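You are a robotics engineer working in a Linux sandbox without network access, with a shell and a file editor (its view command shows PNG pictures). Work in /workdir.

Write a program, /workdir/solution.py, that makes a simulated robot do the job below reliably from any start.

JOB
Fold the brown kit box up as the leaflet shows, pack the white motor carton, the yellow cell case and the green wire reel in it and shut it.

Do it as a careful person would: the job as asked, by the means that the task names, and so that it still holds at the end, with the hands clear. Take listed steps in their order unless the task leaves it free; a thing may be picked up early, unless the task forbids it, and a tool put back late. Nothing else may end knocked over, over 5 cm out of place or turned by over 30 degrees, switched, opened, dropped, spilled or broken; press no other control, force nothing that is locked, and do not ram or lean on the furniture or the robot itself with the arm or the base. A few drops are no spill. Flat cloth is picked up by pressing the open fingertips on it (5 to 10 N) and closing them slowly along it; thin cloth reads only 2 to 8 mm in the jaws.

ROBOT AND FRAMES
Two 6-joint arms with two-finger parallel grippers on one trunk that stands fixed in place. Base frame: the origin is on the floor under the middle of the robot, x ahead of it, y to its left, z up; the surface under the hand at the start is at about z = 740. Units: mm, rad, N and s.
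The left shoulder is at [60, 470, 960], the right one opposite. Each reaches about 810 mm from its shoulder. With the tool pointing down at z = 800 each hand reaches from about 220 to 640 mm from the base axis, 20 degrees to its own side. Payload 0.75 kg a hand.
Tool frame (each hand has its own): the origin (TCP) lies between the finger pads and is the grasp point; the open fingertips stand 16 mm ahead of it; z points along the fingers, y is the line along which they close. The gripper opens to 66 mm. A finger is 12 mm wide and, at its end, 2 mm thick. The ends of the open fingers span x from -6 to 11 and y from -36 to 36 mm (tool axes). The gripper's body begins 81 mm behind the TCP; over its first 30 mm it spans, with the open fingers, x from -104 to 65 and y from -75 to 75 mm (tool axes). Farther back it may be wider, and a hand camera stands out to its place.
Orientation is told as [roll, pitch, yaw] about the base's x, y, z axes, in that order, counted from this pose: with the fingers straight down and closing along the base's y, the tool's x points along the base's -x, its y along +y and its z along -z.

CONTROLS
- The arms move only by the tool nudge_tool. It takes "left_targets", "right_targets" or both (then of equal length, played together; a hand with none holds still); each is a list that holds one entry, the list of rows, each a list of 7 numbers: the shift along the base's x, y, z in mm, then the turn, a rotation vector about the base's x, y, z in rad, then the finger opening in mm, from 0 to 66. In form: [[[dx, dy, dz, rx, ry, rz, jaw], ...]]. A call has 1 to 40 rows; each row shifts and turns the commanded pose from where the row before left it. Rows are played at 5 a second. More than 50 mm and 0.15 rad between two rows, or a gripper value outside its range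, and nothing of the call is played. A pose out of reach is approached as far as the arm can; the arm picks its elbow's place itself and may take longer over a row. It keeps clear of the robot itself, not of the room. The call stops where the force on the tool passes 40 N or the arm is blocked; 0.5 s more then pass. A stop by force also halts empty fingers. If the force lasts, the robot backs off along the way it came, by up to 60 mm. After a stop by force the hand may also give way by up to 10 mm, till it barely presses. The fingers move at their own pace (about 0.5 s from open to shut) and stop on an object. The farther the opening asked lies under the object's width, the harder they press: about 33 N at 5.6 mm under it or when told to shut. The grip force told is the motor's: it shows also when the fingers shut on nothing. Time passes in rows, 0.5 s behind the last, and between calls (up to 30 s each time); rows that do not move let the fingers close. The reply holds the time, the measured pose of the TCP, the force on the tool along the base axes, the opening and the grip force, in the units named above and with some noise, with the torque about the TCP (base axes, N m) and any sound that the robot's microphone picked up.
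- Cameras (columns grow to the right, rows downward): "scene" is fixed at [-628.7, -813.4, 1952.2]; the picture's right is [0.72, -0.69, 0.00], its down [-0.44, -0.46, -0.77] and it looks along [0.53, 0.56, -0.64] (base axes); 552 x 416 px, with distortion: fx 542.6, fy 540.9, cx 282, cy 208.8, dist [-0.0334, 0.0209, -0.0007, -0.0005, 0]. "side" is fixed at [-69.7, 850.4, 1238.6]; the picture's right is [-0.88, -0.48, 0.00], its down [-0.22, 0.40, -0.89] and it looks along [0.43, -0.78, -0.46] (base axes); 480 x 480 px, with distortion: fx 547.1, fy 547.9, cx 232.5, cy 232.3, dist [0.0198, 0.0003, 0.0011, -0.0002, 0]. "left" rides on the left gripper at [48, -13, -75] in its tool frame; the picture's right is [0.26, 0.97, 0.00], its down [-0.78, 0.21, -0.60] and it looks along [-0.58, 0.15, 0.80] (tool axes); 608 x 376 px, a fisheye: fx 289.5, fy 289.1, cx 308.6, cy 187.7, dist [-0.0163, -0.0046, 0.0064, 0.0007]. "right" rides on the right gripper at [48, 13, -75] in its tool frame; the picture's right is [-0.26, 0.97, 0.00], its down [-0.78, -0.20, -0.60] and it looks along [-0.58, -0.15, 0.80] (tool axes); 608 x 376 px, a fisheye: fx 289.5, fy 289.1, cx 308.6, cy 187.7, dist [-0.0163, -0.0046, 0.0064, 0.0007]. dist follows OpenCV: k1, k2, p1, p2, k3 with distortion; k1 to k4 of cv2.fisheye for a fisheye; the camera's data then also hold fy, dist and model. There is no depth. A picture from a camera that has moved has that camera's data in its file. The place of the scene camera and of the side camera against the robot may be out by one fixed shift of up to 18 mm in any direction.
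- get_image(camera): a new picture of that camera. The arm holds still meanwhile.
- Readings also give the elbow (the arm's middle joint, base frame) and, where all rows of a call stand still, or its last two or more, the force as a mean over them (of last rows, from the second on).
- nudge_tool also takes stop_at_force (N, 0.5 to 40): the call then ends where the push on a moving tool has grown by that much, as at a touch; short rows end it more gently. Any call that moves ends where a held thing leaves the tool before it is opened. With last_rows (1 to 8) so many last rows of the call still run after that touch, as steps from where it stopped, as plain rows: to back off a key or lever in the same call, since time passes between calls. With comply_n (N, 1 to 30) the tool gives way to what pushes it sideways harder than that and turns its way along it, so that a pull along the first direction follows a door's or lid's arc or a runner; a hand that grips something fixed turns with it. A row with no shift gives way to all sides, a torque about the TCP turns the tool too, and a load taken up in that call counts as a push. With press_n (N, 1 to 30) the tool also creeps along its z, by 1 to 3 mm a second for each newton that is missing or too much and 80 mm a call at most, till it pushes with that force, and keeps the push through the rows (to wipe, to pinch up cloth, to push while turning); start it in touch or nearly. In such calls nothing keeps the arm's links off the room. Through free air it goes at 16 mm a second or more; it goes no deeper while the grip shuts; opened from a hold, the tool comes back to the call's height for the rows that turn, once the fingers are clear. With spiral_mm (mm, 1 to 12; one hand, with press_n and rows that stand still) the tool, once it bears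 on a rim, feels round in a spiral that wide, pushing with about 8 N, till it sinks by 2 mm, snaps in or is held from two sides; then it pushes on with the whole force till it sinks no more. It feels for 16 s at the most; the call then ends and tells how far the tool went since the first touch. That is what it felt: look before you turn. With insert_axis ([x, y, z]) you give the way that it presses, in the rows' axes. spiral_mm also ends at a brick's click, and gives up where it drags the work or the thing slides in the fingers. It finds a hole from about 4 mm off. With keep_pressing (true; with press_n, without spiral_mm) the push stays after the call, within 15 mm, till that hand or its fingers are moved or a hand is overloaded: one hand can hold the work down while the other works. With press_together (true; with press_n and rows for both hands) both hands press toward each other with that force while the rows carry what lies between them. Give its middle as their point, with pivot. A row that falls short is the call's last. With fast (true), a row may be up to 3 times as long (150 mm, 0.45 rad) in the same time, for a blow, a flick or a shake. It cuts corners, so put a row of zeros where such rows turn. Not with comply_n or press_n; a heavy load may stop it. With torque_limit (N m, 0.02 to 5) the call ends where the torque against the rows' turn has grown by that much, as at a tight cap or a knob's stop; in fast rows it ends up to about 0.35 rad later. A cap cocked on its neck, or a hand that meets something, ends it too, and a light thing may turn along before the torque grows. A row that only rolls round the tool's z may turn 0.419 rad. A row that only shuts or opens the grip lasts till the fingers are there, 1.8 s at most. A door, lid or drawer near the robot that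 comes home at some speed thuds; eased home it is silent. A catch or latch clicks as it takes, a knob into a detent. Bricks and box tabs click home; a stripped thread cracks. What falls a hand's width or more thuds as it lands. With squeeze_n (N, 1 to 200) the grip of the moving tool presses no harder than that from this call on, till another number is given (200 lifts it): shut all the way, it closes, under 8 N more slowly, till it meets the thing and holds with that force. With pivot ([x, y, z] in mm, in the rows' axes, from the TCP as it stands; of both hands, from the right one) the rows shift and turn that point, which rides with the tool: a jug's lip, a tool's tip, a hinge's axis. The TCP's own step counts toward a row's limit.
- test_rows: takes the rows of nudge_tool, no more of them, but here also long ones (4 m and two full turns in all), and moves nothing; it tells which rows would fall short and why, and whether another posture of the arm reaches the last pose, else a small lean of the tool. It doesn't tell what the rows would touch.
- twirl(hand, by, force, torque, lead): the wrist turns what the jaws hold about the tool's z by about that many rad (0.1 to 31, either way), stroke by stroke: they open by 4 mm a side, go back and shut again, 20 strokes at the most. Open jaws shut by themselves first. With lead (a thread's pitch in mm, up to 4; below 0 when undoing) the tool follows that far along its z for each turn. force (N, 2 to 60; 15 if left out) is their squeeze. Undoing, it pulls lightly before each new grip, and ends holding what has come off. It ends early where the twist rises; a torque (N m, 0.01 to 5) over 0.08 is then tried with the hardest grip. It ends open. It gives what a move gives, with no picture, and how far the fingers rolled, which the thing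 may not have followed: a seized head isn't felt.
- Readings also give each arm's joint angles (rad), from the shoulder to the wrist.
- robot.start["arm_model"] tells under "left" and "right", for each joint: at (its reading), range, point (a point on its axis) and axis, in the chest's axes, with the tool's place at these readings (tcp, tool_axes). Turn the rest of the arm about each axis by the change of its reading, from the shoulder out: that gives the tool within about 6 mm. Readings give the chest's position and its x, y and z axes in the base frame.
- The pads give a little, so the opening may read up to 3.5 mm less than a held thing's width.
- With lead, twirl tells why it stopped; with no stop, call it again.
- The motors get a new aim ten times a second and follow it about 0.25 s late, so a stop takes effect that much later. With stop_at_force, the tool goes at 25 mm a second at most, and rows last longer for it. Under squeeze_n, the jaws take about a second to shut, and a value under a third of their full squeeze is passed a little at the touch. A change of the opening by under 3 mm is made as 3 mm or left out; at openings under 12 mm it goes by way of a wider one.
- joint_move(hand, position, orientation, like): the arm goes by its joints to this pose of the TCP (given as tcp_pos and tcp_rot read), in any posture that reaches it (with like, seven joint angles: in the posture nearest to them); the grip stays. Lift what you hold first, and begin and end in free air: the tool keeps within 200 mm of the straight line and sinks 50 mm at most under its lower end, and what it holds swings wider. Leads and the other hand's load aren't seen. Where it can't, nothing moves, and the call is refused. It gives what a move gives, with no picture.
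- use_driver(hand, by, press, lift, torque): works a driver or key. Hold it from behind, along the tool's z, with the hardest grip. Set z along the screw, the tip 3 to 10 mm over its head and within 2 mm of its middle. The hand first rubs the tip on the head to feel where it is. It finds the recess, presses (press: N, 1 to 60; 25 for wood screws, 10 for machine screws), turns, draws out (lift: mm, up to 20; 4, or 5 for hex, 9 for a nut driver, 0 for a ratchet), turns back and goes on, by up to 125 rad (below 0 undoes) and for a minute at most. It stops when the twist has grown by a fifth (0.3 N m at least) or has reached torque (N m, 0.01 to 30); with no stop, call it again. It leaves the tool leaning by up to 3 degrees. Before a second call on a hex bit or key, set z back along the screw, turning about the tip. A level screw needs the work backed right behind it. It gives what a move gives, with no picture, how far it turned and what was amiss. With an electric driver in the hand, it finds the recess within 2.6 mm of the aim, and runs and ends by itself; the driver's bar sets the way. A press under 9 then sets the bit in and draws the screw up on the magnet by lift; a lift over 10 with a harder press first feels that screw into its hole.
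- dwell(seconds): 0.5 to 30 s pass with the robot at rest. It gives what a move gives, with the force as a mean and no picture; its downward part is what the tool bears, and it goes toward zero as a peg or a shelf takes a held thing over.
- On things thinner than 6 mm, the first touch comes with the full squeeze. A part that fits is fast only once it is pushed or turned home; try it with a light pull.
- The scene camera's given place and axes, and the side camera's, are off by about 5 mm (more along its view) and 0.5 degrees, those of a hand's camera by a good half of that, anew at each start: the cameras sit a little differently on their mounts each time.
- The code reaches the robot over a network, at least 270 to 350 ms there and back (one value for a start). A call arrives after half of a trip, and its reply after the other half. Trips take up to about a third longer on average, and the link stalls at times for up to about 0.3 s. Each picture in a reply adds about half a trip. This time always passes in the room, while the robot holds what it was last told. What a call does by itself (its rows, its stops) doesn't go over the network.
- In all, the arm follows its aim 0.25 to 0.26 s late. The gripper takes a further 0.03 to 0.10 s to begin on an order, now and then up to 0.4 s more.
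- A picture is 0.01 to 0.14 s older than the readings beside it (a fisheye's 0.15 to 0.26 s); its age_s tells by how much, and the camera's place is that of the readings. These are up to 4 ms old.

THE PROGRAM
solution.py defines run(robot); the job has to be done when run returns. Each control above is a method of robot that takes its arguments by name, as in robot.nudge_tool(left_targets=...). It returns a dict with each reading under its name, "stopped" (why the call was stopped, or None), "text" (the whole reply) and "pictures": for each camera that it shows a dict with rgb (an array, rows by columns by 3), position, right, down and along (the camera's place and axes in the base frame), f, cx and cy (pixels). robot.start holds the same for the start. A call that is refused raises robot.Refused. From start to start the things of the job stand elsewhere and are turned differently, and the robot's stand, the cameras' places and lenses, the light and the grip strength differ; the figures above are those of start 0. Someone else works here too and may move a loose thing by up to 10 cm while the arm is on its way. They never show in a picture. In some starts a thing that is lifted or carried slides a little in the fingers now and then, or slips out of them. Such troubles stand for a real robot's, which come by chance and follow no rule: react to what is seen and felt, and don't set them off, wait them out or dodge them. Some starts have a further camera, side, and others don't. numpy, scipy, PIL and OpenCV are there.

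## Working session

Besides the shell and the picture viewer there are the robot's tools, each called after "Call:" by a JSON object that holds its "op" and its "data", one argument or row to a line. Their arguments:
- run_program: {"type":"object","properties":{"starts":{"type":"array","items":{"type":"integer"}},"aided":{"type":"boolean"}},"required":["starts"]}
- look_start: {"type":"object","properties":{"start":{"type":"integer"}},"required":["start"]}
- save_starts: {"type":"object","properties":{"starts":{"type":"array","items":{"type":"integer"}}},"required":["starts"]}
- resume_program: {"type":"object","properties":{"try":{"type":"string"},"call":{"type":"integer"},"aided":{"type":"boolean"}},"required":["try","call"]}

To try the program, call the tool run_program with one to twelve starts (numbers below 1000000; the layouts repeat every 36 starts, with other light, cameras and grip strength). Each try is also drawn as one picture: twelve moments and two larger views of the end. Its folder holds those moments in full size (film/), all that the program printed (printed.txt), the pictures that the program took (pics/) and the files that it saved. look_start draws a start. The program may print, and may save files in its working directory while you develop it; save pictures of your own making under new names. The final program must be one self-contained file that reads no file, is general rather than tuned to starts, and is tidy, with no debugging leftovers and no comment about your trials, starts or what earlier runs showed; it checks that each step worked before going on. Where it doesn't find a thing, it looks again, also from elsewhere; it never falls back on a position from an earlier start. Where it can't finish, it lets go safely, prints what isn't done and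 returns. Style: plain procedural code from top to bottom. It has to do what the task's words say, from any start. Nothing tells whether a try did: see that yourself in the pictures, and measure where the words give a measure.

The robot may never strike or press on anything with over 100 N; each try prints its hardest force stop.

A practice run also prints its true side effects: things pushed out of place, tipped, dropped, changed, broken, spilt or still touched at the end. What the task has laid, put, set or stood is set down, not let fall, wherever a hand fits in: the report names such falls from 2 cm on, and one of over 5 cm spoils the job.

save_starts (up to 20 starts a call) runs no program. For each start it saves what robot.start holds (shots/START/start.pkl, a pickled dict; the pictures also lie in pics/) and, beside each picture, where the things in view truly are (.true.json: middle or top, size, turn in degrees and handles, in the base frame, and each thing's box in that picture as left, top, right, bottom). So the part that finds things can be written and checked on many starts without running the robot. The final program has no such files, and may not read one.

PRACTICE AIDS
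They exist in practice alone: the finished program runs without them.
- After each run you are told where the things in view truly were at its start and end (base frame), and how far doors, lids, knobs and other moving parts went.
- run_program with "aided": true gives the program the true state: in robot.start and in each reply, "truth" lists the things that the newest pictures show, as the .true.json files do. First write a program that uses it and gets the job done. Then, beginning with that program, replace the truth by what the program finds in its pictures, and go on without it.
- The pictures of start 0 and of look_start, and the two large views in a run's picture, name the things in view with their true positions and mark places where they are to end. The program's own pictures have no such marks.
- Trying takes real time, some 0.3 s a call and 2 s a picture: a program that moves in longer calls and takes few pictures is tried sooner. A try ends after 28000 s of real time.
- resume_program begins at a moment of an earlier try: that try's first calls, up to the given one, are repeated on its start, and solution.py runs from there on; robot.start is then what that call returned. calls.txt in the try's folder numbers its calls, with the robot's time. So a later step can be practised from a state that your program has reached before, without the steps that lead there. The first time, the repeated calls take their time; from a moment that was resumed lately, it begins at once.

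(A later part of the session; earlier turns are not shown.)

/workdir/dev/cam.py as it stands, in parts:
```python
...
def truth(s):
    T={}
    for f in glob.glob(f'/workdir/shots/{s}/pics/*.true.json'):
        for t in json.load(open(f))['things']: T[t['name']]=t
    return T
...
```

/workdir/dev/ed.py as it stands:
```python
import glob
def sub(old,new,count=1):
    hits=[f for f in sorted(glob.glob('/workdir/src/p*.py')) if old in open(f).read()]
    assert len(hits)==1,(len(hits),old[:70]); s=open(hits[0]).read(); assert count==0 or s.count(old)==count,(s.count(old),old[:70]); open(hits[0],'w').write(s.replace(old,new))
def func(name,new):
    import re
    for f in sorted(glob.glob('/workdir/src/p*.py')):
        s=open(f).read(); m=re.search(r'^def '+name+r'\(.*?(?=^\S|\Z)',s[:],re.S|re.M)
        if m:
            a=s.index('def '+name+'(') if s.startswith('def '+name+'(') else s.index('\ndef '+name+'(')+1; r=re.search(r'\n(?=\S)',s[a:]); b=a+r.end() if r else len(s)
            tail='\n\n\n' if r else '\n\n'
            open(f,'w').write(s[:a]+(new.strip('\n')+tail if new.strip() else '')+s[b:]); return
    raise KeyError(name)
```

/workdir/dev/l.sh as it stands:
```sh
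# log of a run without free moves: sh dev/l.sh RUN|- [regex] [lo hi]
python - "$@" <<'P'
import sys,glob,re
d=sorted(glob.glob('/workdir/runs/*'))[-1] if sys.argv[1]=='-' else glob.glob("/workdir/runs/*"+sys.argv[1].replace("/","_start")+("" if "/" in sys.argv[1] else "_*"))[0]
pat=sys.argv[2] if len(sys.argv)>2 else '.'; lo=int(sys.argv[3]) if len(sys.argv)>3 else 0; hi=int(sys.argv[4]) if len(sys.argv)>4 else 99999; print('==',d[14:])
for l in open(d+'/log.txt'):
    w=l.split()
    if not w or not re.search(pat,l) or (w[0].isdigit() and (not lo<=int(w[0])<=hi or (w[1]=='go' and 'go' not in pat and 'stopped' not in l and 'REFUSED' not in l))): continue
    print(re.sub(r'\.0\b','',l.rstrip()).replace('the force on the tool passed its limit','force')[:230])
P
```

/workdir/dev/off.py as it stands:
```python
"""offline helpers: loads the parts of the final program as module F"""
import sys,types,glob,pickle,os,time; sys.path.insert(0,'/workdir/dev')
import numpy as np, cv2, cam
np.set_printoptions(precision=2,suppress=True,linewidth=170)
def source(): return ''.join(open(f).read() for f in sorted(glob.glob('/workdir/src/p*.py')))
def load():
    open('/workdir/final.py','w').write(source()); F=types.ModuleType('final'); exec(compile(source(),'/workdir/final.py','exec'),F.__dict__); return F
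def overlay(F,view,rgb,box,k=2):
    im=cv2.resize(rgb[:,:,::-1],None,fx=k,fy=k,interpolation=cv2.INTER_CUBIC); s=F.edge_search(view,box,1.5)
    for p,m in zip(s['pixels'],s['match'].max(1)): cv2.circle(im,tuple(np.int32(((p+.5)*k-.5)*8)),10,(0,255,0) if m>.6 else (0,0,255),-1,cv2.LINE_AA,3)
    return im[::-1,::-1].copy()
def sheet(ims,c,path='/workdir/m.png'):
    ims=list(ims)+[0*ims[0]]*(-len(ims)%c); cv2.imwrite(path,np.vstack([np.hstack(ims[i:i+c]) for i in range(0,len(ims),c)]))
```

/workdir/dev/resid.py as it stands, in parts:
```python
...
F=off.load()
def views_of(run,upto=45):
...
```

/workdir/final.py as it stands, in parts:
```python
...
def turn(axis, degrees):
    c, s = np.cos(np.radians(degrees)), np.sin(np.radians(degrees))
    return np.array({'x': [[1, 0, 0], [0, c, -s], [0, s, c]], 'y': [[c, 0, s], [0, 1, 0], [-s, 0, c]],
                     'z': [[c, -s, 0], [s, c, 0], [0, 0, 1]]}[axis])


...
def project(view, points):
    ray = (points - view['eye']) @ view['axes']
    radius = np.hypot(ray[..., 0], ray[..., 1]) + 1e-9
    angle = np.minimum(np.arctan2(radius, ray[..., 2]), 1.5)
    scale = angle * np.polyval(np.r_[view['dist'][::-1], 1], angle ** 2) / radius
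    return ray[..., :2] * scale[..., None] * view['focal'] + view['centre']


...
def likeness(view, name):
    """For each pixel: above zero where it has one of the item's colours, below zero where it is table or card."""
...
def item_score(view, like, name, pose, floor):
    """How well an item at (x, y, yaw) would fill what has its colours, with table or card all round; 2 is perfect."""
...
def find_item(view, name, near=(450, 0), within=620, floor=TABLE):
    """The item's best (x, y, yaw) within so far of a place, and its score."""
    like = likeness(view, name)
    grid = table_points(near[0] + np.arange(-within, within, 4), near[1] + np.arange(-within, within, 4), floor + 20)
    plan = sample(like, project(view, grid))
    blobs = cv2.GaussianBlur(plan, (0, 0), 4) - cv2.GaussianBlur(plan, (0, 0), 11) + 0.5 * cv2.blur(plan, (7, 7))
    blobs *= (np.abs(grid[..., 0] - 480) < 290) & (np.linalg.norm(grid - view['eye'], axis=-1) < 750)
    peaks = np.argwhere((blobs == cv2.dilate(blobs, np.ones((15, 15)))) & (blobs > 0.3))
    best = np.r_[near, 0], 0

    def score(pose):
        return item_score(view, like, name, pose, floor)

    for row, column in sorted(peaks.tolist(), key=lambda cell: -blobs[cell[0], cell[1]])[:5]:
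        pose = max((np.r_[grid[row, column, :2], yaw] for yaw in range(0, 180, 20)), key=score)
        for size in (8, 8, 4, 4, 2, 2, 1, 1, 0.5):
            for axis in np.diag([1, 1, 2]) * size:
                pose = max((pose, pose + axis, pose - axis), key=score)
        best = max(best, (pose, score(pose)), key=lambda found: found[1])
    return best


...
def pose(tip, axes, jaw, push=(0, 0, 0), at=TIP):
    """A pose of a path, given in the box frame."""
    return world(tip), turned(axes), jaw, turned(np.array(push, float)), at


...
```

Call:
{"op": "run_program", "data": {
  "starts": [14,8,5],
  "aided": true
}}

```text
start 14: the program ran to its end; ended at 649 s after 225 calls; force stops 2, the hardest at 40 N; side effects: none; picture: runs/059_start14/film.png
truly, at the start (base frame, mm): brown kit box middle [398.0, -18.0, 741.0], turned 173.0 degrees; white motor carton middle [512.0, 276.0, 755.0], turned -154.0 degrees; brown kit box inside top [398.0, -20.0, 743.0], turned 173.0 degrees; yellow cell case middle [334.0, -409.0, 751.0], turned -22.0 degrees; green wire reel middle [361.0, 366.0, 754.0], turned 20.0 degrees; brown kit box back wall middle [385.0, -133.0, 741.0], turned to -0.0 degrees (shut 90.0, open 0.0); brown kit box right back ear middle [274.0, -120.0, 741.0], turned to 0.0 degrees (shut 90.0, open 0.0); brown kit box right front ear middle [301.0, 111.0, 741.0], turned to -0.0 degrees (shut 90.0, open 0.0); brown kit box inner wall middle [418.0, 153.0, 741.0], turned to 0.0 degrees (shut 90.0, open 0.0); brown kit box wall top middle [415.0, 125.0, 741.0], turned to -0.0 degrees (shut 90.0, open 0.0); brown kit box front wall middle [411.0, 98.0, 741.0], turned to -0.0 degrees (shut 90.0, open 0.0); brown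 kit box lid middle [372.0, -244.0, 741.0], turned to 0.0 degrees (shut 90.0, open 0.0); brown kit box right lid wing middle [271.0, -235.0, 741.0], turned to 0.0 degrees (shut 90.0, open 0.0); brown kit box right side middle [288.0, -5.0, 741.0], turned to 0.0 degrees (shut 90.0, open 0.0); brown kit box left back ear middle [495.0, -146.0, 741.0], turned to 0.0 degrees (shut 90.0, open 0.0); brown kit box left lid wing middle [472.0, -259.0, 741.0], turned to 0.0 degrees (shut 90.0, open 0.0)
truly, at the end (base frame, mm): brown kit box middle [421.0, 96.0, 742.0], turned -180.0 degrees; white motor carton middle [505.0, 403.0, 755.0], turned -180.0 degrees; brown kit box inside top [421.0, 94.0, 743.0], turned -180.0 degrees; yellow cell case middle [299.0, -430.0, 751.0], turned 0.0 degrees; green wire reel middle [352.0, 401.0, 754.0], turned 36.0 degrees; brown kit box inner wall middle [420.0, 268.0, 741.0], turned to 0.2 degrees (shut 90.0, open 0.0); brown kit box right front ear middle [363.0, 185.0, 766.0], turned to 87.6 degrees (shut 90.0, open 0.0); brown kit box left front ear middle [479.0, 186.0, 767.0], turned to 87.4 degrees (shut 90.0, open 0.0); brown kit box wall top middle [420.0, 240.0, 742.0], turned to -0.2 degrees (shut 90.0, open 0.0); brown kit box lid flap middle [423.0, -238.0, 742.0], turned to 0.1 degrees (shut 90.0, open 0.0); brown kit box front wall middle [421.0, 212.0, 742.0], turned to -0.0 degrees (shut 90.0, open 0.0); brown kit box lid middle [422.0, -131.0, 741.0], turned to -0.0 degrees (shut 90.0, open 0.0); brown kit box right lid wing middle [321.0, -135.0, 742.0], turned to 0.2 degrees (shut 90.0, open 0.0); brown kit box left lid wing middle [524.0, -134.0, 742.0], turned to 0.2 degrees (shut 90.0, open 0.0); brown kit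 box right side middle [334.0, 96.0, 766.0], turned to 89.3 degrees (shut 90.0, open 0.0); brown kit box left side middle [508.0, 96.0, 766.0], turned to 88.4 degrees (shut 90.0, open 0.0)
truly, parts that move: brown kit box back wall turns from 90 (shut) to 0 (open) degrees: -0 at the start, -2.3 to 0.2 on the way, 0 at the end; brown kit box right back ear turns from 90 (shut) to 0 (open) degrees: 0 at the start, -67.6 to 155.3 on the way, 87.8 at the end; brown kit box right front ear turns from 90 (shut) to 0 (open) degrees: -0 at the start, -67.6 to 155.1 on the way, 87.6 at the end; brown kit box inner wall turns from 90 (shut) to 0 (open) degrees: 0 at the start, 0 to 2.4 on the way, 0.2 at the end; brown kit box wall top turns from 90 (shut) to 0 (open) degrees: -0 at the start, -0.2 to 1.3 on the way, -0.2 at the end; brown kit box front wall turns from 90 (shut) to 0 (open) degrees: -0 at the start, -3.4 to 0.3 on the way, -0 at the end; brown kit box lid turns from 90 (shut) to 0 (open) degrees: 0 at the start, -0.2 to 2.5 on the way, -0 at the end; brown kit box right lid wing turns from 90 (shut) to 0 (open) degrees: 0 at the start, 0 to 0.3 on the way, 0.2 at the end
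starting the side+ panel: the side+ panel slipped from the fingers
starting the side+ panel: the side+ panel slipped from the fingers
folding the side+ panel: stopped in row 33 (right hand): the force on the tool passed its limit at 40 N (the readings are from after the stop); the commanded pose is now the measured one
folding the side+ panel: stopped in row 33 (right hand): the force on the tool passed its limit at 40 N (the readings are from after the stop); the commanded pose is now the measured one
folding the back ear+ panel: the back ear+ panel is not between the fingers
folding the back ear+ panel: the back ear+ panel is not between the fingers
Not done: folding the back ear+ panel did not work.

start 8: the program ran to its end; ended at 148 s after 62 calls; force stops 0; side effects: none; picture: runs/059_start8/film.png
truly, at the start (base frame, mm): brown kit box middle [441.0, 72.0, 741.0], turned 174.0 degrees; white motor carton middle [570.0, 294.0, 755.0], turned 59.0 degrees; brown kit box inside top [441.0, 70.0, 743.0], turned 174.0 degrees; yellow cell case middle [561.0, -455.0, 751.0], turned -21.0 degrees; green wire reel middle [534.0, 426.0, 754.0], turned -53.0 degrees; brown kit box right lid wing middle [317.0, -147.0, 741.0], turned to 0.0 degrees (shut 90.0, open 0.0); brown kit box right back ear middle [319.0, -32.0, 741.0], turned to 0.0 degrees (shut 90.0, open 0.0); brown kit box lid middle [418.0, -154.0, 741.0], turned to 0.0 degrees (shut 90.0, open 0.0); brown kit box back wall middle [429.0, -44.0, 741.0], turned to -0.0 degrees (shut 90.0, open 0.0); brown kit box right front ear middle [343.0, 200.0, 741.0], turned to -0.0 degrees (shut 90.0, open 0.0); brown kit box front wall middle [453.0, 188.0, 741.0], turned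 to -0.0 degrees (shut 90.0, open 0.0); brown kit box wall top middle [456.0, 215.0, 741.0], turned to -0.0 degrees (shut 90.0, open 0.0); brown kit box lid flap middle [407.0, -260.0, 741.0], turned to 0.0 degrees (shut 90.0, open 0.0); brown kit box inner wall middle [459.0, 243.0, 741.0], turned to 0.0 degrees (shut 90.0, open 0.0); brown kit box right side middle [330.0, 83.0, 741.0], turned to 0.0 degrees (shut 90.0, open 0.0); brown kit box left lid wing middle [518.0, -168.0, 741.0], turned to 0.0 degrees (shut 90.0, open 0.0)
truly, at the end (base frame, mm): brown kit box middle [441.0, 72.0, 741.0], turned 174.0 degrees; white motor carton middle [570.0, 294.0, 755.0], turned 59.0 degrees; brown kit box inside top [441.0, 70.0, 743.0], turned 174.0 degrees; yellow cell case middle [561.0, -455.0, 751.0], turned -21.0 degrees; green wire reel middle [534.0, 426.0, 754.0], turned -53.0 degrees; brown kit box lid flap middle [407.0, -260.0, 741.0], turned to 0.0 degrees (shut 90.0, open 0.0); brown kit box inner wall middle [459.0, 243.0, 741.0], turned to 0.0 degrees (shut 90.0, open 0.0); brown kit box wall top middle [456.0, 215.0, 741.0], turned to -0.0 degrees (shut 90.0, open 0.0); brown kit box front wall middle [453.0, 188.0, 741.0], turned to -0.0 degrees (shut 90.0, open 0.0); brown kit box right front ear middle [343.0, 200.0, 741.0], turned to -0.0 degrees (shut 90.0, open 0.0); brown kit box lid middle [418.0, -154.0, 741.0], turned to 0.0 degrees (shut 90.0, open 0.0); brown kit box left lid wing middle [518.0, -168.0, 741.0], turned to 0.0 degrees (shut 90.0, open 0.0); brown kit box left front ear middle [564.0, 177.0, 741.0], turned to -0.0 degrees (shut 90.0, open 0.0); brown kit box right lid wing middle [317.0, -147.0, 741.0], turned to 0.0 degrees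 (shut 90.0, open 0.0); brown kit box right side middle [330.0, 83.0, 741.0], turned to 0.0 degrees (shut 90.0, open 0.0); brown kit box back wall middle [429.0, -44.0, 741.0], turned to -0.0 degrees (shut 90.0, open 0.0)
truly, parts that move: brown kit box right lid wing turns from 90 (shut) to 0 (open) degrees: 0 at the start, 0 to 0 on the way, 0 at the end; brown kit box right back ear turns from 90 (shut) to 0 (open) degrees: 0 at the start, 0 to 0 on the way, 0 at the end; brown kit box lid turns from 90 (shut) to 0 (open) degrees: 0 at the start, 0 to 0 on the way, 0 at the end; brown kit box back wall turns from 90 (shut) to 0 (open) degrees: -0 at the start, -0 to -0 on the way, -0 at the end; brown kit box right front ear turns from 90 (shut) to 0 (open) degrees: -0 at the start, -0 to -0 on the way, -0 at the end; brown kit box front wall turns from 90 (shut) to 0 (open) degrees: -0 at the start, -0 to -0 on the way, -0 at the end; brown kit box wall top turns from 90 (shut) to 0 (open) degrees: -0 at the start, -0 to -0 on the way, -0 at the end; brown kit box lid flap turns from 90 (shut) to 0 (open) degrees: 0 at the start, 0 to 0 on the way, 0 at the end
Not done: the cell case was not found.

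start 5: the program ran to its end; ended at 262 s after 125 calls; force stops 0; side effects: none; picture: runs/059_start5/film.png
truly, at the start (base frame, mm): brown kit box middle [467.0, 64.0, 741.0], turned 0.0 degrees; white motor carton middle [645.0, 442.0, 755.0], turned 177.0 degrees; brown kit box inside top [467.0, 66.0, 743.0], turned 0.0 degrees; yellow cell case middle [516.0, -276.0, 751.0], turned -17.0 degrees; green wire reel middle [476.0, 453.0, 754.0], turned 57.0 degrees; brown kit box left front ear middle [356.0, -54.0, 741.0], turned to -0.0 degrees (shut 90.0, open 0.0); brown kit box left side middle [356.0, 64.0, 741.0], turned to 0.0 degrees (shut 90.0, open 0.0); brown kit box front wall middle [467.0, -52.0, 741.0], turned to -0.0 degrees (shut 90.0, open 0.0); brown kit box wall top middle [467.0, -80.0, 741.0], turned to -0.0 degrees (shut 90.0, open 0.0); brown kit box inner wall middle [467.0, -108.0, 741.0], turned to 0.0 degrees (shut 90.0, open 0.0); brown kit box lid flap middle [467.0, 398.0, 741.0], turned to 0.0 degrees (shut 90.0, open 0.0); brown kit box lid middle [467.0, 291.0, 741.0], turned to 0.0 degrees (shut 90.0, open 0.0); brown kit box left lid wing middle [365.0, 294.0, 741.0], turned to 0.0 degrees (shut 90.0, open 0.0); brown kit box right lid wing middle [568.0, 295.0, 741.0], turned to 0.0 degrees (shut 90.0, open 0.0); brown kit box left back ear middle [356.0, 180.0, 741.0], turned to 0.0 degrees (shut 90.0, open 0.0); brown kit box right front ear middle [578.0, -54.0, 741.0], turned to -0.0 degrees (shut 90.0, open 0.0)
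truly, at the end (base frame, mm): brown kit box middle [467.0, 64.0, 741.0], turned 0.0 degrees; white motor carton middle [645.0, 442.0, 755.0], turned 177.0 degrees; brown kit box inside top [467.0, 66.0, 743.0], turned 0.0 degrees; yellow cell case middle [516.0, -276.0, 751.0], turned -17.0 degrees; green wire reel middle [481.0, 491.0, 754.0], turned 57.0 degrees; brown kit box left lid wing middle [365.0, 294.0, 741.0], turned to 0.0 degrees (shut 90.0, open 0.0); brown kit box lid middle [467.0, 291.0, 741.0], turned to 0.0 degrees (shut 90.0, open 0.0); brown kit box left back ear middle [356.0, 180.0, 741.0], turned to 0.0 degrees (shut 90.0, open 0.0); brown kit box back wall middle [467.0, 180.0, 741.0], turned to -0.0 degrees (shut 90.0, open 0.0); brown kit box lid flap middle [467.0, 398.0, 741.0], turned to 0.0 degrees (shut 90.0, open 0.0); brown kit box right lid wing middle [568.0, 295.0, 741.0], turned to 0.0 degrees (shut 90.0, open 0.0); brown kit box inner wall middle [467.0, -108.0, 741.0], turned to 0.0 degrees (shut 90.0, open 0.0); brown kit box right back ear middle [578.0, 180.0, 741.0], turned to 0.0 degrees (shut 90.0, open 0.0); brown kit box left side middle [356.0, 64.0, 741.0], turned to 0.0 degrees (shut 90.0, open 0.0); brown kit box wall top middle [467.0, -80.0, 741.0], turned to -0.0 degrees (shut 90.0, open 0.0); brown kit box left front ear middle [356.0, -54.0, 741.0], turned to -0.0 degrees (shut 90.0, open 0.0)
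truly, parts that move: brown kit box left front ear turns from 90 (shut) to 0 (open) degrees: -0 at the start, -0 to -0 on the way, -0 at the end; brown kit box left side turns from 90 (shut) to 0 (open) degrees: 0 at the start, 0 to 0 on the way, 0 at the end; brown kit box front wall turns from 90 (shut) to 0 (open) degrees: -0 at the start, -0 to -0 on the way, -0 at the end; brown kit box wall top turns from 90 (shut) to 0 (open) degrees: -0 at the start, -0 to -0 on the way, -0 at the end; brown kit box inner wall turns from 90 (shut) to 0 (open) degrees: 0 at the start, 0 to 0 on the way, 0 at the end; brown kit box lid flap turns from 90 (shut) to 0 (open) degrees: 0 at the start, 0 to 0 on the way, 0 at the end; brown kit box lid turns from 90 (shut) to 0 (open) degrees: 0 at the start, 0 to 0 on the way, 0 at the end; brown kit box left lid wing turns from 90 (shut) to 0 (open) degrees: 0 at the start, 0 to 0 on the way, 0 at the end
  return _methods._mean(a, axis=axis, dtype=dtype,
  ret = um.true_divide(
moving the motor carton aside: the motor carton was not found
moving the motor carton aside: the motor carton was not found
moving the motor carton aside: the motor carton was not found
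Not done: moving the motor carton aside did not work.
```

```bash
cd /workdir; sh dev/l.sh 59/14 'LOOK|stopped|push_over|fold_ear' | cut -c1-200; sh dev/l.sh 59/5 'LOOK|ITEM|CAL'
```

```text
== 059_start14
56 LOOK () [397.8 -17.9 173.4] err [-8.7 -2.4 -0.2]
69 LOOK () [397.8 -17.9 173.4] err [-8.9 -2.2 -0.2]
80 LOOK () [397.8 -17.9 173.4] err [-9.1 -2.2 -0.2]
87 LOOK () [422.3 76.4 177.7] err [-8.2 -2.5 -0.2]
95 LOOK ('side+',) [422.3 75.3 178] err [-8.2 -2.7 -0.3]
102 LOOK () [421.3 87 179.4] err [-8.9 -2.9 -0.3]
110 LOOK ('side+',) [423.7 85.8 179.4] err [-8 -2.9 -0.2] side+=9/5
121 LOOK ('side+',) [432.8 83.1 178.8] err [-8.4 -2.9 -0.3] side+=100/27
128 LOOK () [425.6 89.5 179.8] err [-8.3 -2.9 -0.1] side+=27/27
139 LOOK ('side-',) [420 90.5 182.4] err [-8.8 -3 -0.3] side+=29/27 side-=22/22
143 push_over:907 r [43.8 19 23.8] d[4.4 -1 4.3] r[0.4 -0.2 0.7] F[-0 -1 3] g33.1 stopped in row 33 (right hand): force at 40 N (the readin
148 LOOK ('side+',) [448.5 91.2 181.4] err [-8.5 -2.9 -0.1] side+=99/78 fear+=0/-10 bear+=0/-10 side-=24/22
152 push_over:907 r [36 22.8 20.8] d[-2.2 2.8 4.7] r[0.5 0.2 0.1] F[-0 0 4] g23.2 stopped in row 33 (right hand): force at 40 N (the readin
157 LOOK ('side+',) [470.9 91.4 180] err [-8.5 -2.6 -0.2] side+=89/89 fear+=-5/-33 bear+=-9/-34 side-=24/22
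164 LOOK () [426.3 89.2 180.2] err [-8.1 -2.9 -0.3] side+=89/88 fear+=-34/-33 bear+=-33/-34 side-=25/22
168 push_over:907 l [-45.4 -23.6 23] d[-6 -3.6 3.5] r[-0.3 0.9 -0] F[-10 -0 19] g19.8
170 push_over:912 l [-88.7 -21.9 98.6] d[-2.2 -1.9 -1.7] r[-0.3 -0.6 0.2] F[1 0 -4] g17.9
171 push_over:914 r [54.1 18.7 72.2] d[2.1 -1.3 -0.8] r[0.2 -0.3 -0.4] F[1 1 -4] g0
174 LOOK ('side-',) [428.3 90.5 180.1] err [-9.8 -2.8 0] side+=91/88 fear+=-32/-33 bear+=-33/-34 side-=107/90 fear-=0/-40
178 fold_ear:930 l [105.6 -130.1 26.1] d[1.3 -4 -3.9] r[0.8 -0.9 0.1] F[-1 -2 5] g2.3
179 fold_ear:933 l [69.8 -49.8 29.2] d[1.1 0.1 -0.8] r[-0.9 -0.4 0.2] F[-8 12 -6] g2.3
181 fold_ear:936 l [45.2 -91 90.7] d[0.7 -1.5 0.7] r[-0.4 -1.8 -0.2] F[1 -1 -5] g23.9
182 fold_ear:937 r [-0.6 223.5 65.4] d[-0.6 -1.5 2.4] r[-0.4 0.2 -0.1] F[2 0 -5] g0
185 LOOK ('front ear+',) [426.3 92.7 181.2] err [-8.7 -2.6 -0.3] side+=91/89 fear+=88/88 bear+=-33/-34 side-=88/90 fear-=-41/-40
189 fold_ear:930 l [-104 -126.2 27.8] d[0.3 -0.2 -2.2] r[-0.1 0.4 -0.1] F[-5 2 6] g2.3
190 fold_ear:933 l [-69 -55 28.1] d[-0.3 -5 -1.9] r[0.7 -2.2 -0.2] F[11 -10 3] g1.9
192 fold_ear:936 l [-45.7 -91.4 91.1] d[-1.2 -1.9 1.1] r[-0.2 -2 0.2] F[1 -0 -4] g23.9
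193 fold_ear:937 r [-2 222.6 63.1] d[-2 -2.4 0.1] r[-0.4 0.3 -0.1] F[0 1 -4] g0
196 LOOK ('front ear-',) [425.6 94.5 181.7] err [-9.1 -2.9 -0.1] side+=91/89 fear+=88/88 bear+=-33/-34 side-=86/88 fear-=87/88
200 fold_ear:930 r [104.3 124.2 26] d[1.4 0.9 -4] r[-0.1 -0.2 -0.4] F[3 7 5] g2.3
201 fold_ear:933 r [74.2 48.4 31.4] d[4.2 -4.2 1.4] r[-0.1 0.1 -0.1] F[-12 -23 -5] g2.3
203 fold_ear:936 r [47.5 91 87.9] d[-0 1.7 -2.1] r[0.6 -0.9 -0.3] F[1 -0 -4] g23.9
204 fold_ear:937 l [-1.5 -164 64.4] d[-1.5 1 1.4] r[0.7 0.9 0.6] F[1 -1 -5] g0
207 LOOK ('back ear+',) [421.3 91.3 180.4] err [-8.4 -2.7 -0.4] side+=90/89 fear+=89/88 bear+=88/-34 side-=87/88 fear-=88/88
211 fold_ear:930 r [106.9 125.5 22.4] d[3.9 2.2 -7.6] r[0.2 -0.6 -0.3] F[-2 -2 2] g0
216 LOOK ('back ear+',) [421.3 94.5 180.4] err [-8.3 -3.1 -0.3] side+=90/89 fear+=88/88 bear+=86/-34 side-=87/88 fear-=88/88
220 fold_ear:930 r [105.3 122.9 27] d[2.3 -0.4 -3] r[-0.2 -0.4 -0.3] F[0 1 3] g0
225 LOOK ('back ear+',) [421.2 96.2 180.3] err [-8.3 -2.9 -0.2] side+=90/89 fear+=88/88 bear+=86/-34 side-=87/88 fear-=87/87
== 059_start5
48 CAL 23 l1.7 r1.3 r1.4 l1.2 l0.6 l1.2 l0.5 l1.8 l1.6 l1 l2.1 l2 l1.9 l1.9 r0.9 r0.4 r0.5 r0.9 r0.3 r0.7 r0.8 r0.7 r0.4 err [-0.5 -0.2 0]
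48 CAL 23 l1.7 r1.3 r1.4 l1.2 l0.6 l1.2 l0.5 l1.8 l1.6 l0.9 l2.2 l2 l1.9 l1.8 r0.9 r0.4 r0.5 r1 r0.3 r0.7 r0.8 r0.7 r0.4 err [-0.5 -0.2 0]
50 ITEM wire reel [476 -453 0] 2.00 true [476 -453 -57 754 0]
59 LOOK () [466.8 -63.7 180.1] err [0 -0.5 -0]
61 ITEM motor carton [647 -442.5 0] 0.00 true [645 -442 -177 755 0]
81 LOOK () [466.8 -63.7 180.1] err [0.7 -0.8 0.1]
83 ITEM motor carton [647 -442.5 0] 0.00 true [645 -442 -177 755 0]
103 LOOK () [466.8 -63.7 180.1] err [0.8 -1.6 0]
105 ITEM motor carton [647 -442.5 0] 0.00 true [645 -442 -177 755 0]
125 LOOK () [466.8 -63.7 180.1] err [0.7 -1.2 -0]
```

```bash
cd /workdir/dev; cat > it.py <<'E'
from resid import *
import warnings; warnings.simplefilter('ignore')
run=sys.argv[1]; V=views_of(run,9999); ims=[]
for i,v in enumerate(V):
    if i in map(int,sys.argv[2:]):
        im=v['rgb'][:,:,::-1].copy(); L=[]
        for n in F.ITEMS:
            p,s=F.find_item(v,n); L.append(f'{n[:4]} {p.round()} {s:.2f}')
        print(i,v['hand'],L); ims+=[im,np.uint8(np.clip(np.dstack([F.likeness(v,n) for n in F.ITEMS])*80+100,0,255))]
off.sheet(ims,2); print(len(V))
E
python it.py 059_start8 1 2 24 26
```

```text
1 right ['wire [ 734. -218.  -16.] 0.89', 'moto [ 734. -208.   92.] 1.34', 'cell [ 738. -210.   96.] 0.67']
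2 right ['wire [ 250. -620.   16.] 0.68', 'moto [ 242. -630.   57.] 0.76', 'cell [ 528. -436.  160.] 1.23']
24 right ['wire [ 774. -236.    8.] 0.95', 'moto [ 774. -229.   95.] 1.03', 'cell [ 578. -460.  160.] 1.15']
26 right ['wire [ 605. -570.  -16.] 0.51', 'moto [ 796. -244.    1.] 0.75', 'cell [ 544. -446.  160.] 1.27']
33
```

View /workdir/m.png

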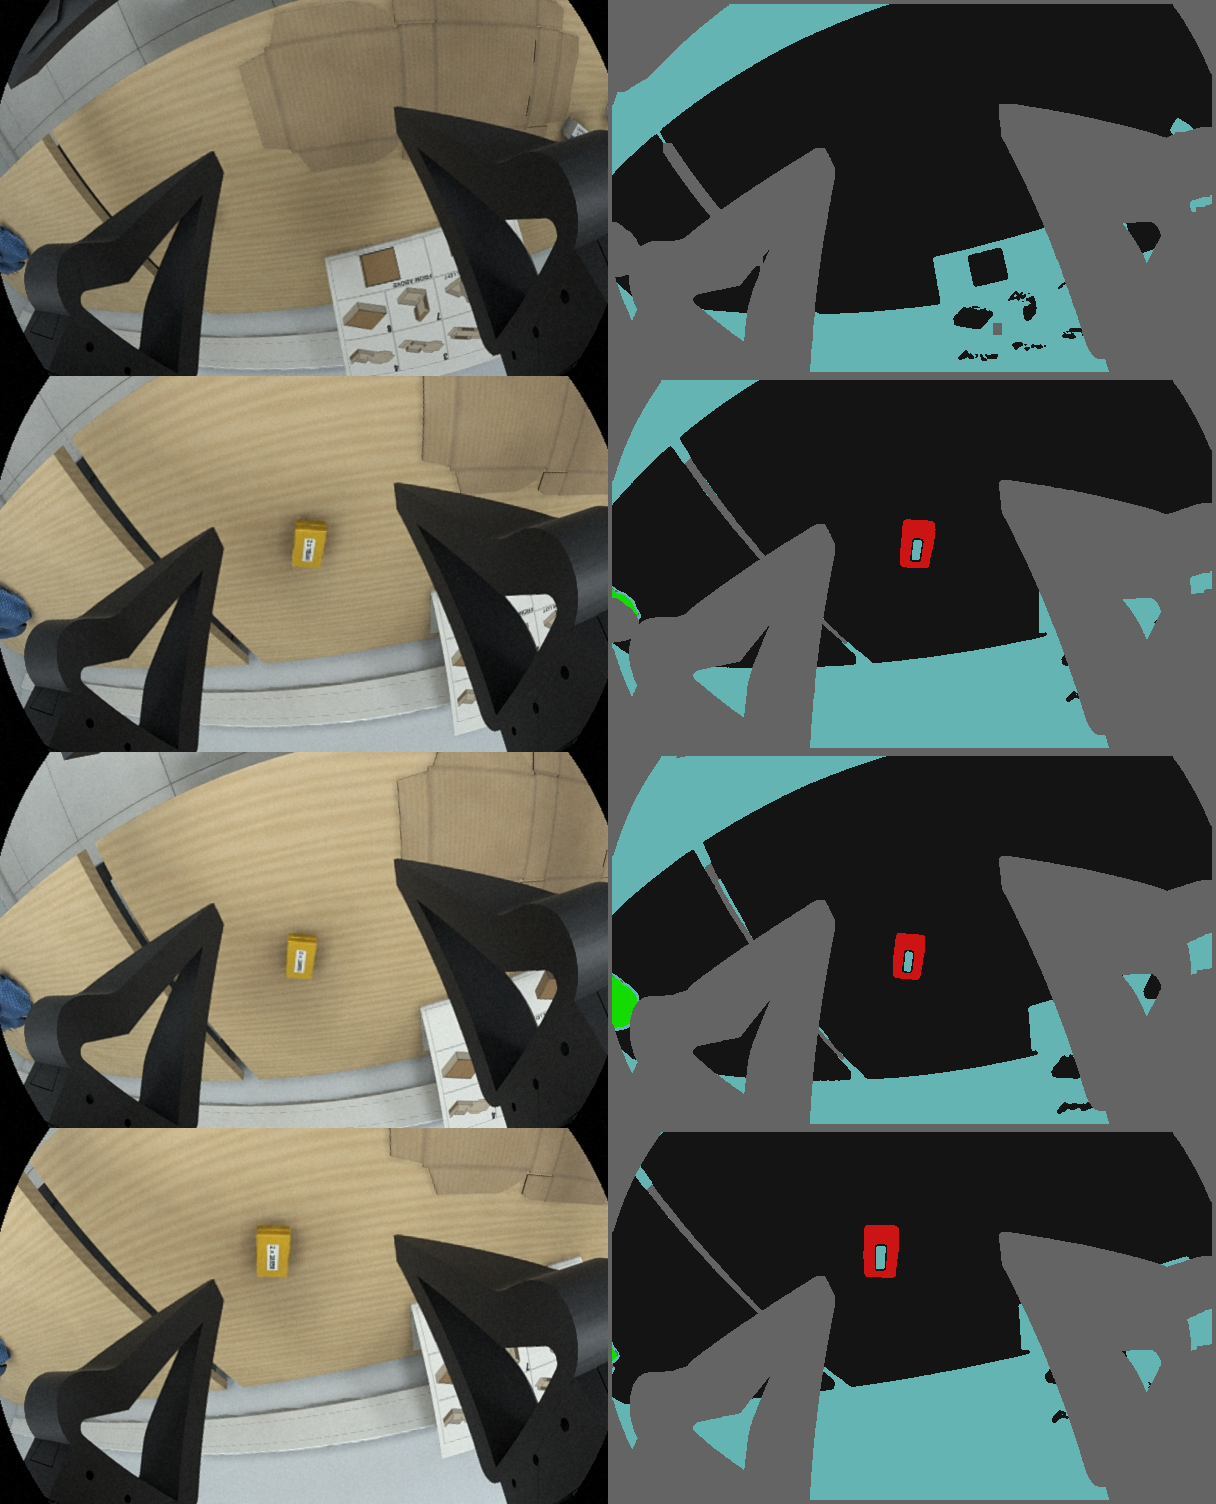

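```bash
cd /workdir/dev; python - <<'E'
import cam,collections
S=collections.defaultdict(collections.Counter)
for s in range(36):
    T=cam.truth(s)
    for n,t in T.items():
        if n in('green wire reel','white motor carton','yellow cell case','brown kit box','brown kit box inside','brown kit box lid'): S[n][str(t.get('size'))]+=1
for n in S: print(n,dict(S[n]))
E
cat > it2.py <<'E'
from resid import *
run=sys.argv[1]; name=sys.argv[2]; V=views_of(run,9999); ims=[]
rec=[x for x in pickle.load(open(f'/workdir/runs/{run}/rec.pkl','rb')) if x['kind']=='pic']
for i in map(int,sys.argv[3:]):
    v=V[i]; t=rec[i-len(V)]['items'][name]; like=F.likeness(v,name); print(t,F.item_score(v,like,name,t[:3],740),F.find_item(v,name))
    L,W,H=F.ITEMS[name]; C=np.array([[a*L/2,b*W/2,c*H] for a in(1,-1) for b in(1,-1) for c in(0,1)])@F.turn('z',t[2]).T+[t[0],t[1],740]; P=F.project(v,C); c=np.int32(np.clip(P.mean(0),75,[533,301]))
    im=cv2.resize(v['rgb'][:,:,::-1],None,fx=3,fy=3,interpolation=cv2.INTER_CUBIC)
    for p in P: cv2.circle(im,tuple(np.int32(p*3+1)),2,(0,0,255),-1)
    ims.append(im[c[1]*3-225:c[1]*3+225,c[0]*3-225:c[0]*3+225])
off.sheet(ims,3)
E
python it2.py 059_start8 'cell case' 24 26 28
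```

```text
brown kit box {'[173.0, 183.0, 3.0]': 36}
white motor carton {'[78.0, 36.0, 30.0]': 36}
brown kit box inside {'[146.0, 146.0]': 36}
yellow cell case {'[74.0, 42.0, 22.0]': 36}
green wire reel {'[54.0, 54.0, 28.0]': 36}
brown kit box lid {'None': 35}
[ 561. -455.  -21.  751.    0.] 1.743429075497951 (array([ 578.5, -460. ,  160. ]), np.float64(1.146841631596998))
[ 561. -455.  -21.  751.    0.] 1.622075749717316 (array([ 544. , -446.5,  160. ]), np.float64(1.2735109024831637))
[ 561. -455.  -21.  751.    0.] 1.3324655872938165 (array([ 530.5, -441. ,  160. ]), np.float64(0.7912916283870345))
```

View /workdir/m.png

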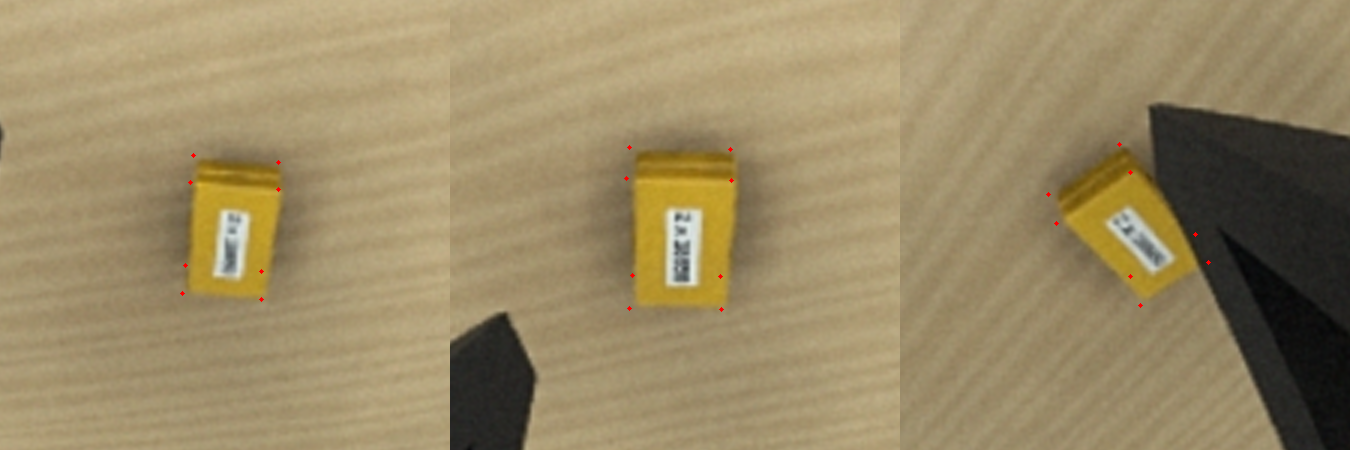

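```bash
cd /workdir/dev; cat > e.py <<'E'
from ed import *
sub("""        for size in (8, 8, 4, 4, 2, 2, 1, 1, 0.5):
            for axis in np.diag([1, 1, 2]) * size:
""","""        for size in (10, 10, 6, 6, 4, 4, 2, 2, 1, 1, 0.5):
            for axis in turn('z', -pose[2]) * [size, size, 2 * size]:
""")
E
python e.py; python - <<'E'
from resid import *
import warnings; warnings.simplefilter('ignore')
for run in('059_start5','059_start14'):
    V=views_of(run,9999)
    for h in F.SIDE:
        o=[]
        for v in V:
            if v['hand']==h:
                l=np.log(np.float32(v['rgb'])+4); c=np.array([l.mean(2)[100,300],(l[...,0]-l[...,2])[100,300]]); r,g,b=cv2.split(cv2.GaussianBlur(l,(0,0),.9)); o.append([((r+g+b)/3-v['light'])[0,0],(r-b-v['warmth'])[0,0],(r+b-2*g-v['hue'])[0,0],np.median(l[340:370,20:80])])
        print(run,h); print(np.array(o).T[:,:26])
E
```

```text
059_start5 left
[[ 4.83  4.81  4.86  4.87  4.89  4.8   4.93  4.87  4.97  5.04  4.95  5.    4.88  5.03  4.99  5.11  4.83  4.89  4.93  5.04  4.95  5.08  4.93  4.89  4.89  4.99]
 [ 0.41  0.42  0.42  0.4   0.41  0.41  0.42  0.4   0.4   0.38  0.41  0.42  0.41  0.42  0.42  0.4   0.42  0.41  0.41  0.42  0.43  0.4   0.41  0.41  0.41  0.42]
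 [-0.18 -0.18 -0.18 -0.17 -0.17 -0.18 -0.18 -0.17 -0.17 -0.17 -0.17 -0.18 -0.17 -0.18 -0.19 -0.18 -0.18 -0.17 -0.17 -0.18 -0.19 -0.18 -0.18 -0.17 -0.17 -0.18]
 [ 3.5   3.47  3.37  3.5   3.56  3.5   3.4   3.26  3.4   3.43  3.4   3.5   3.3   3.56  3.37  3.56  3.43  3.22  3.33  3.56  3.3   3.53  3.56  3.26  3.33  3.5 ]]
059_start5 right
[[ 4.93  4.85  4.9   4.95  5.03  5.    5.05  4.9   4.92  4.98  4.88  4.91  5.03   nan  4.86  4.97  4.96  4.99  5.01  5.03   nan  4.89  5.    4.94  4.86  4.95]
 [ 0.4   0.4   0.4   0.39  0.38  0.39  0.39  0.4   0.39  0.39  0.4   0.39  0.39   nan  0.4   0.4   0.39  0.4   0.39  0.39   nan  0.4   0.4   0.39  0.4   0.4 ]
 [-0.17 -0.17 -0.17 -0.17 -0.16 -0.16 -0.17 -0.17 -0.16 -0.16 -0.17 -0.17 -0.17   nan -0.17 -0.17 -0.17 -0.17 -0.17 -0.17   nan -0.17 -0.17 -0.17 -0.17 -0.17]
 [ 3.47  3.43  3.37  3.58  3.61  3.53  3.53  3.5   3.26  3.3   3.3   3.4   3.64  3.5   3.4   3.53  3.26  3.61  3.53  3.64  3.47  3.47  3.56  3.22  3.43  3.43]]
059_start14 left
[[ 4.86  4.93  4.88  4.83  4.88  4.87  4.88  4.94  4.8   4.88  4.92  4.9   4.98  4.84  5.12  5.07  4.79  4.89  4.85  4.79  4.96  4.95  4.95  4.95  4.87  4.94]
 [ 0.51  0.5   0.51  0.5   0.51  0.51  0.51  0.5   0.51  0.5   0.51  0.51  0.5   0.51  0.47  0.47  0.51  0.51  0.51  0.51  0.5   0.5   0.5   0.5   0.51  0.5 ]
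 [-0.15 -0.15 -0.15 -0.15 -0.15 -0.15 -0.15 -0.15 -0.15 -0.15 -0.15 -0.16 -0.16 -0.15 -0.15 -0.15 -0.15 -0.15 -0.15 -0.15 -0.15 -0.15 -0.15 -0.15 -0.15 -0.15]
 [ 3.26  3.3   3.43  3.26  3.3   3.14  3.33  3.3   3.09  3.    2.94  3.26  3.33  3.3   3.4   3.3   3.22  3.37  3.33  3.26  3.47  3.43  3.43  3.43  3.33  3.43]]
059_start14 right
[[ 4.87  4.95  4.95  4.96  4.97  4.94  5.    4.96  4.95  4.92  4.94  5.06  4.98  4.99  5.05  5.02  5.09  5.06  4.99  4.97  4.98  4.98  5.02  4.94  4.94  4.91]
 [ 0.49  0.48  0.48  0.48  0.47  0.48  0.47  0.49  0.48  0.48  0.49  0.47  0.47  0.48  0.47  0.47  0.47  0.47  0.47  0.47  0.47  0.47  0.47  0.47  0.47  0.48]
 [-0.13 -0.13 -0.13 -0.13 -0.13 -0.13 -0.13 -0.13 -0.13 -0.13 -0.14 -0.13 -0.13 -0.14 -0.13 -0.13 -0.13 -0.13 -0.13 -0.13 -0.13 -0.13 -0.13 -0.13 -0.13 -0.13]
 [ 3.43  3.33  3.91  3.58  3.47  3.66  3.66  3.4   3.85  3.53  3.37  3.71  3.61  3.58  3.69  3.69  3.78  3.74  3.66  3.64  3.66  3.64  3.71  3.61  3.61  3.58]]
```

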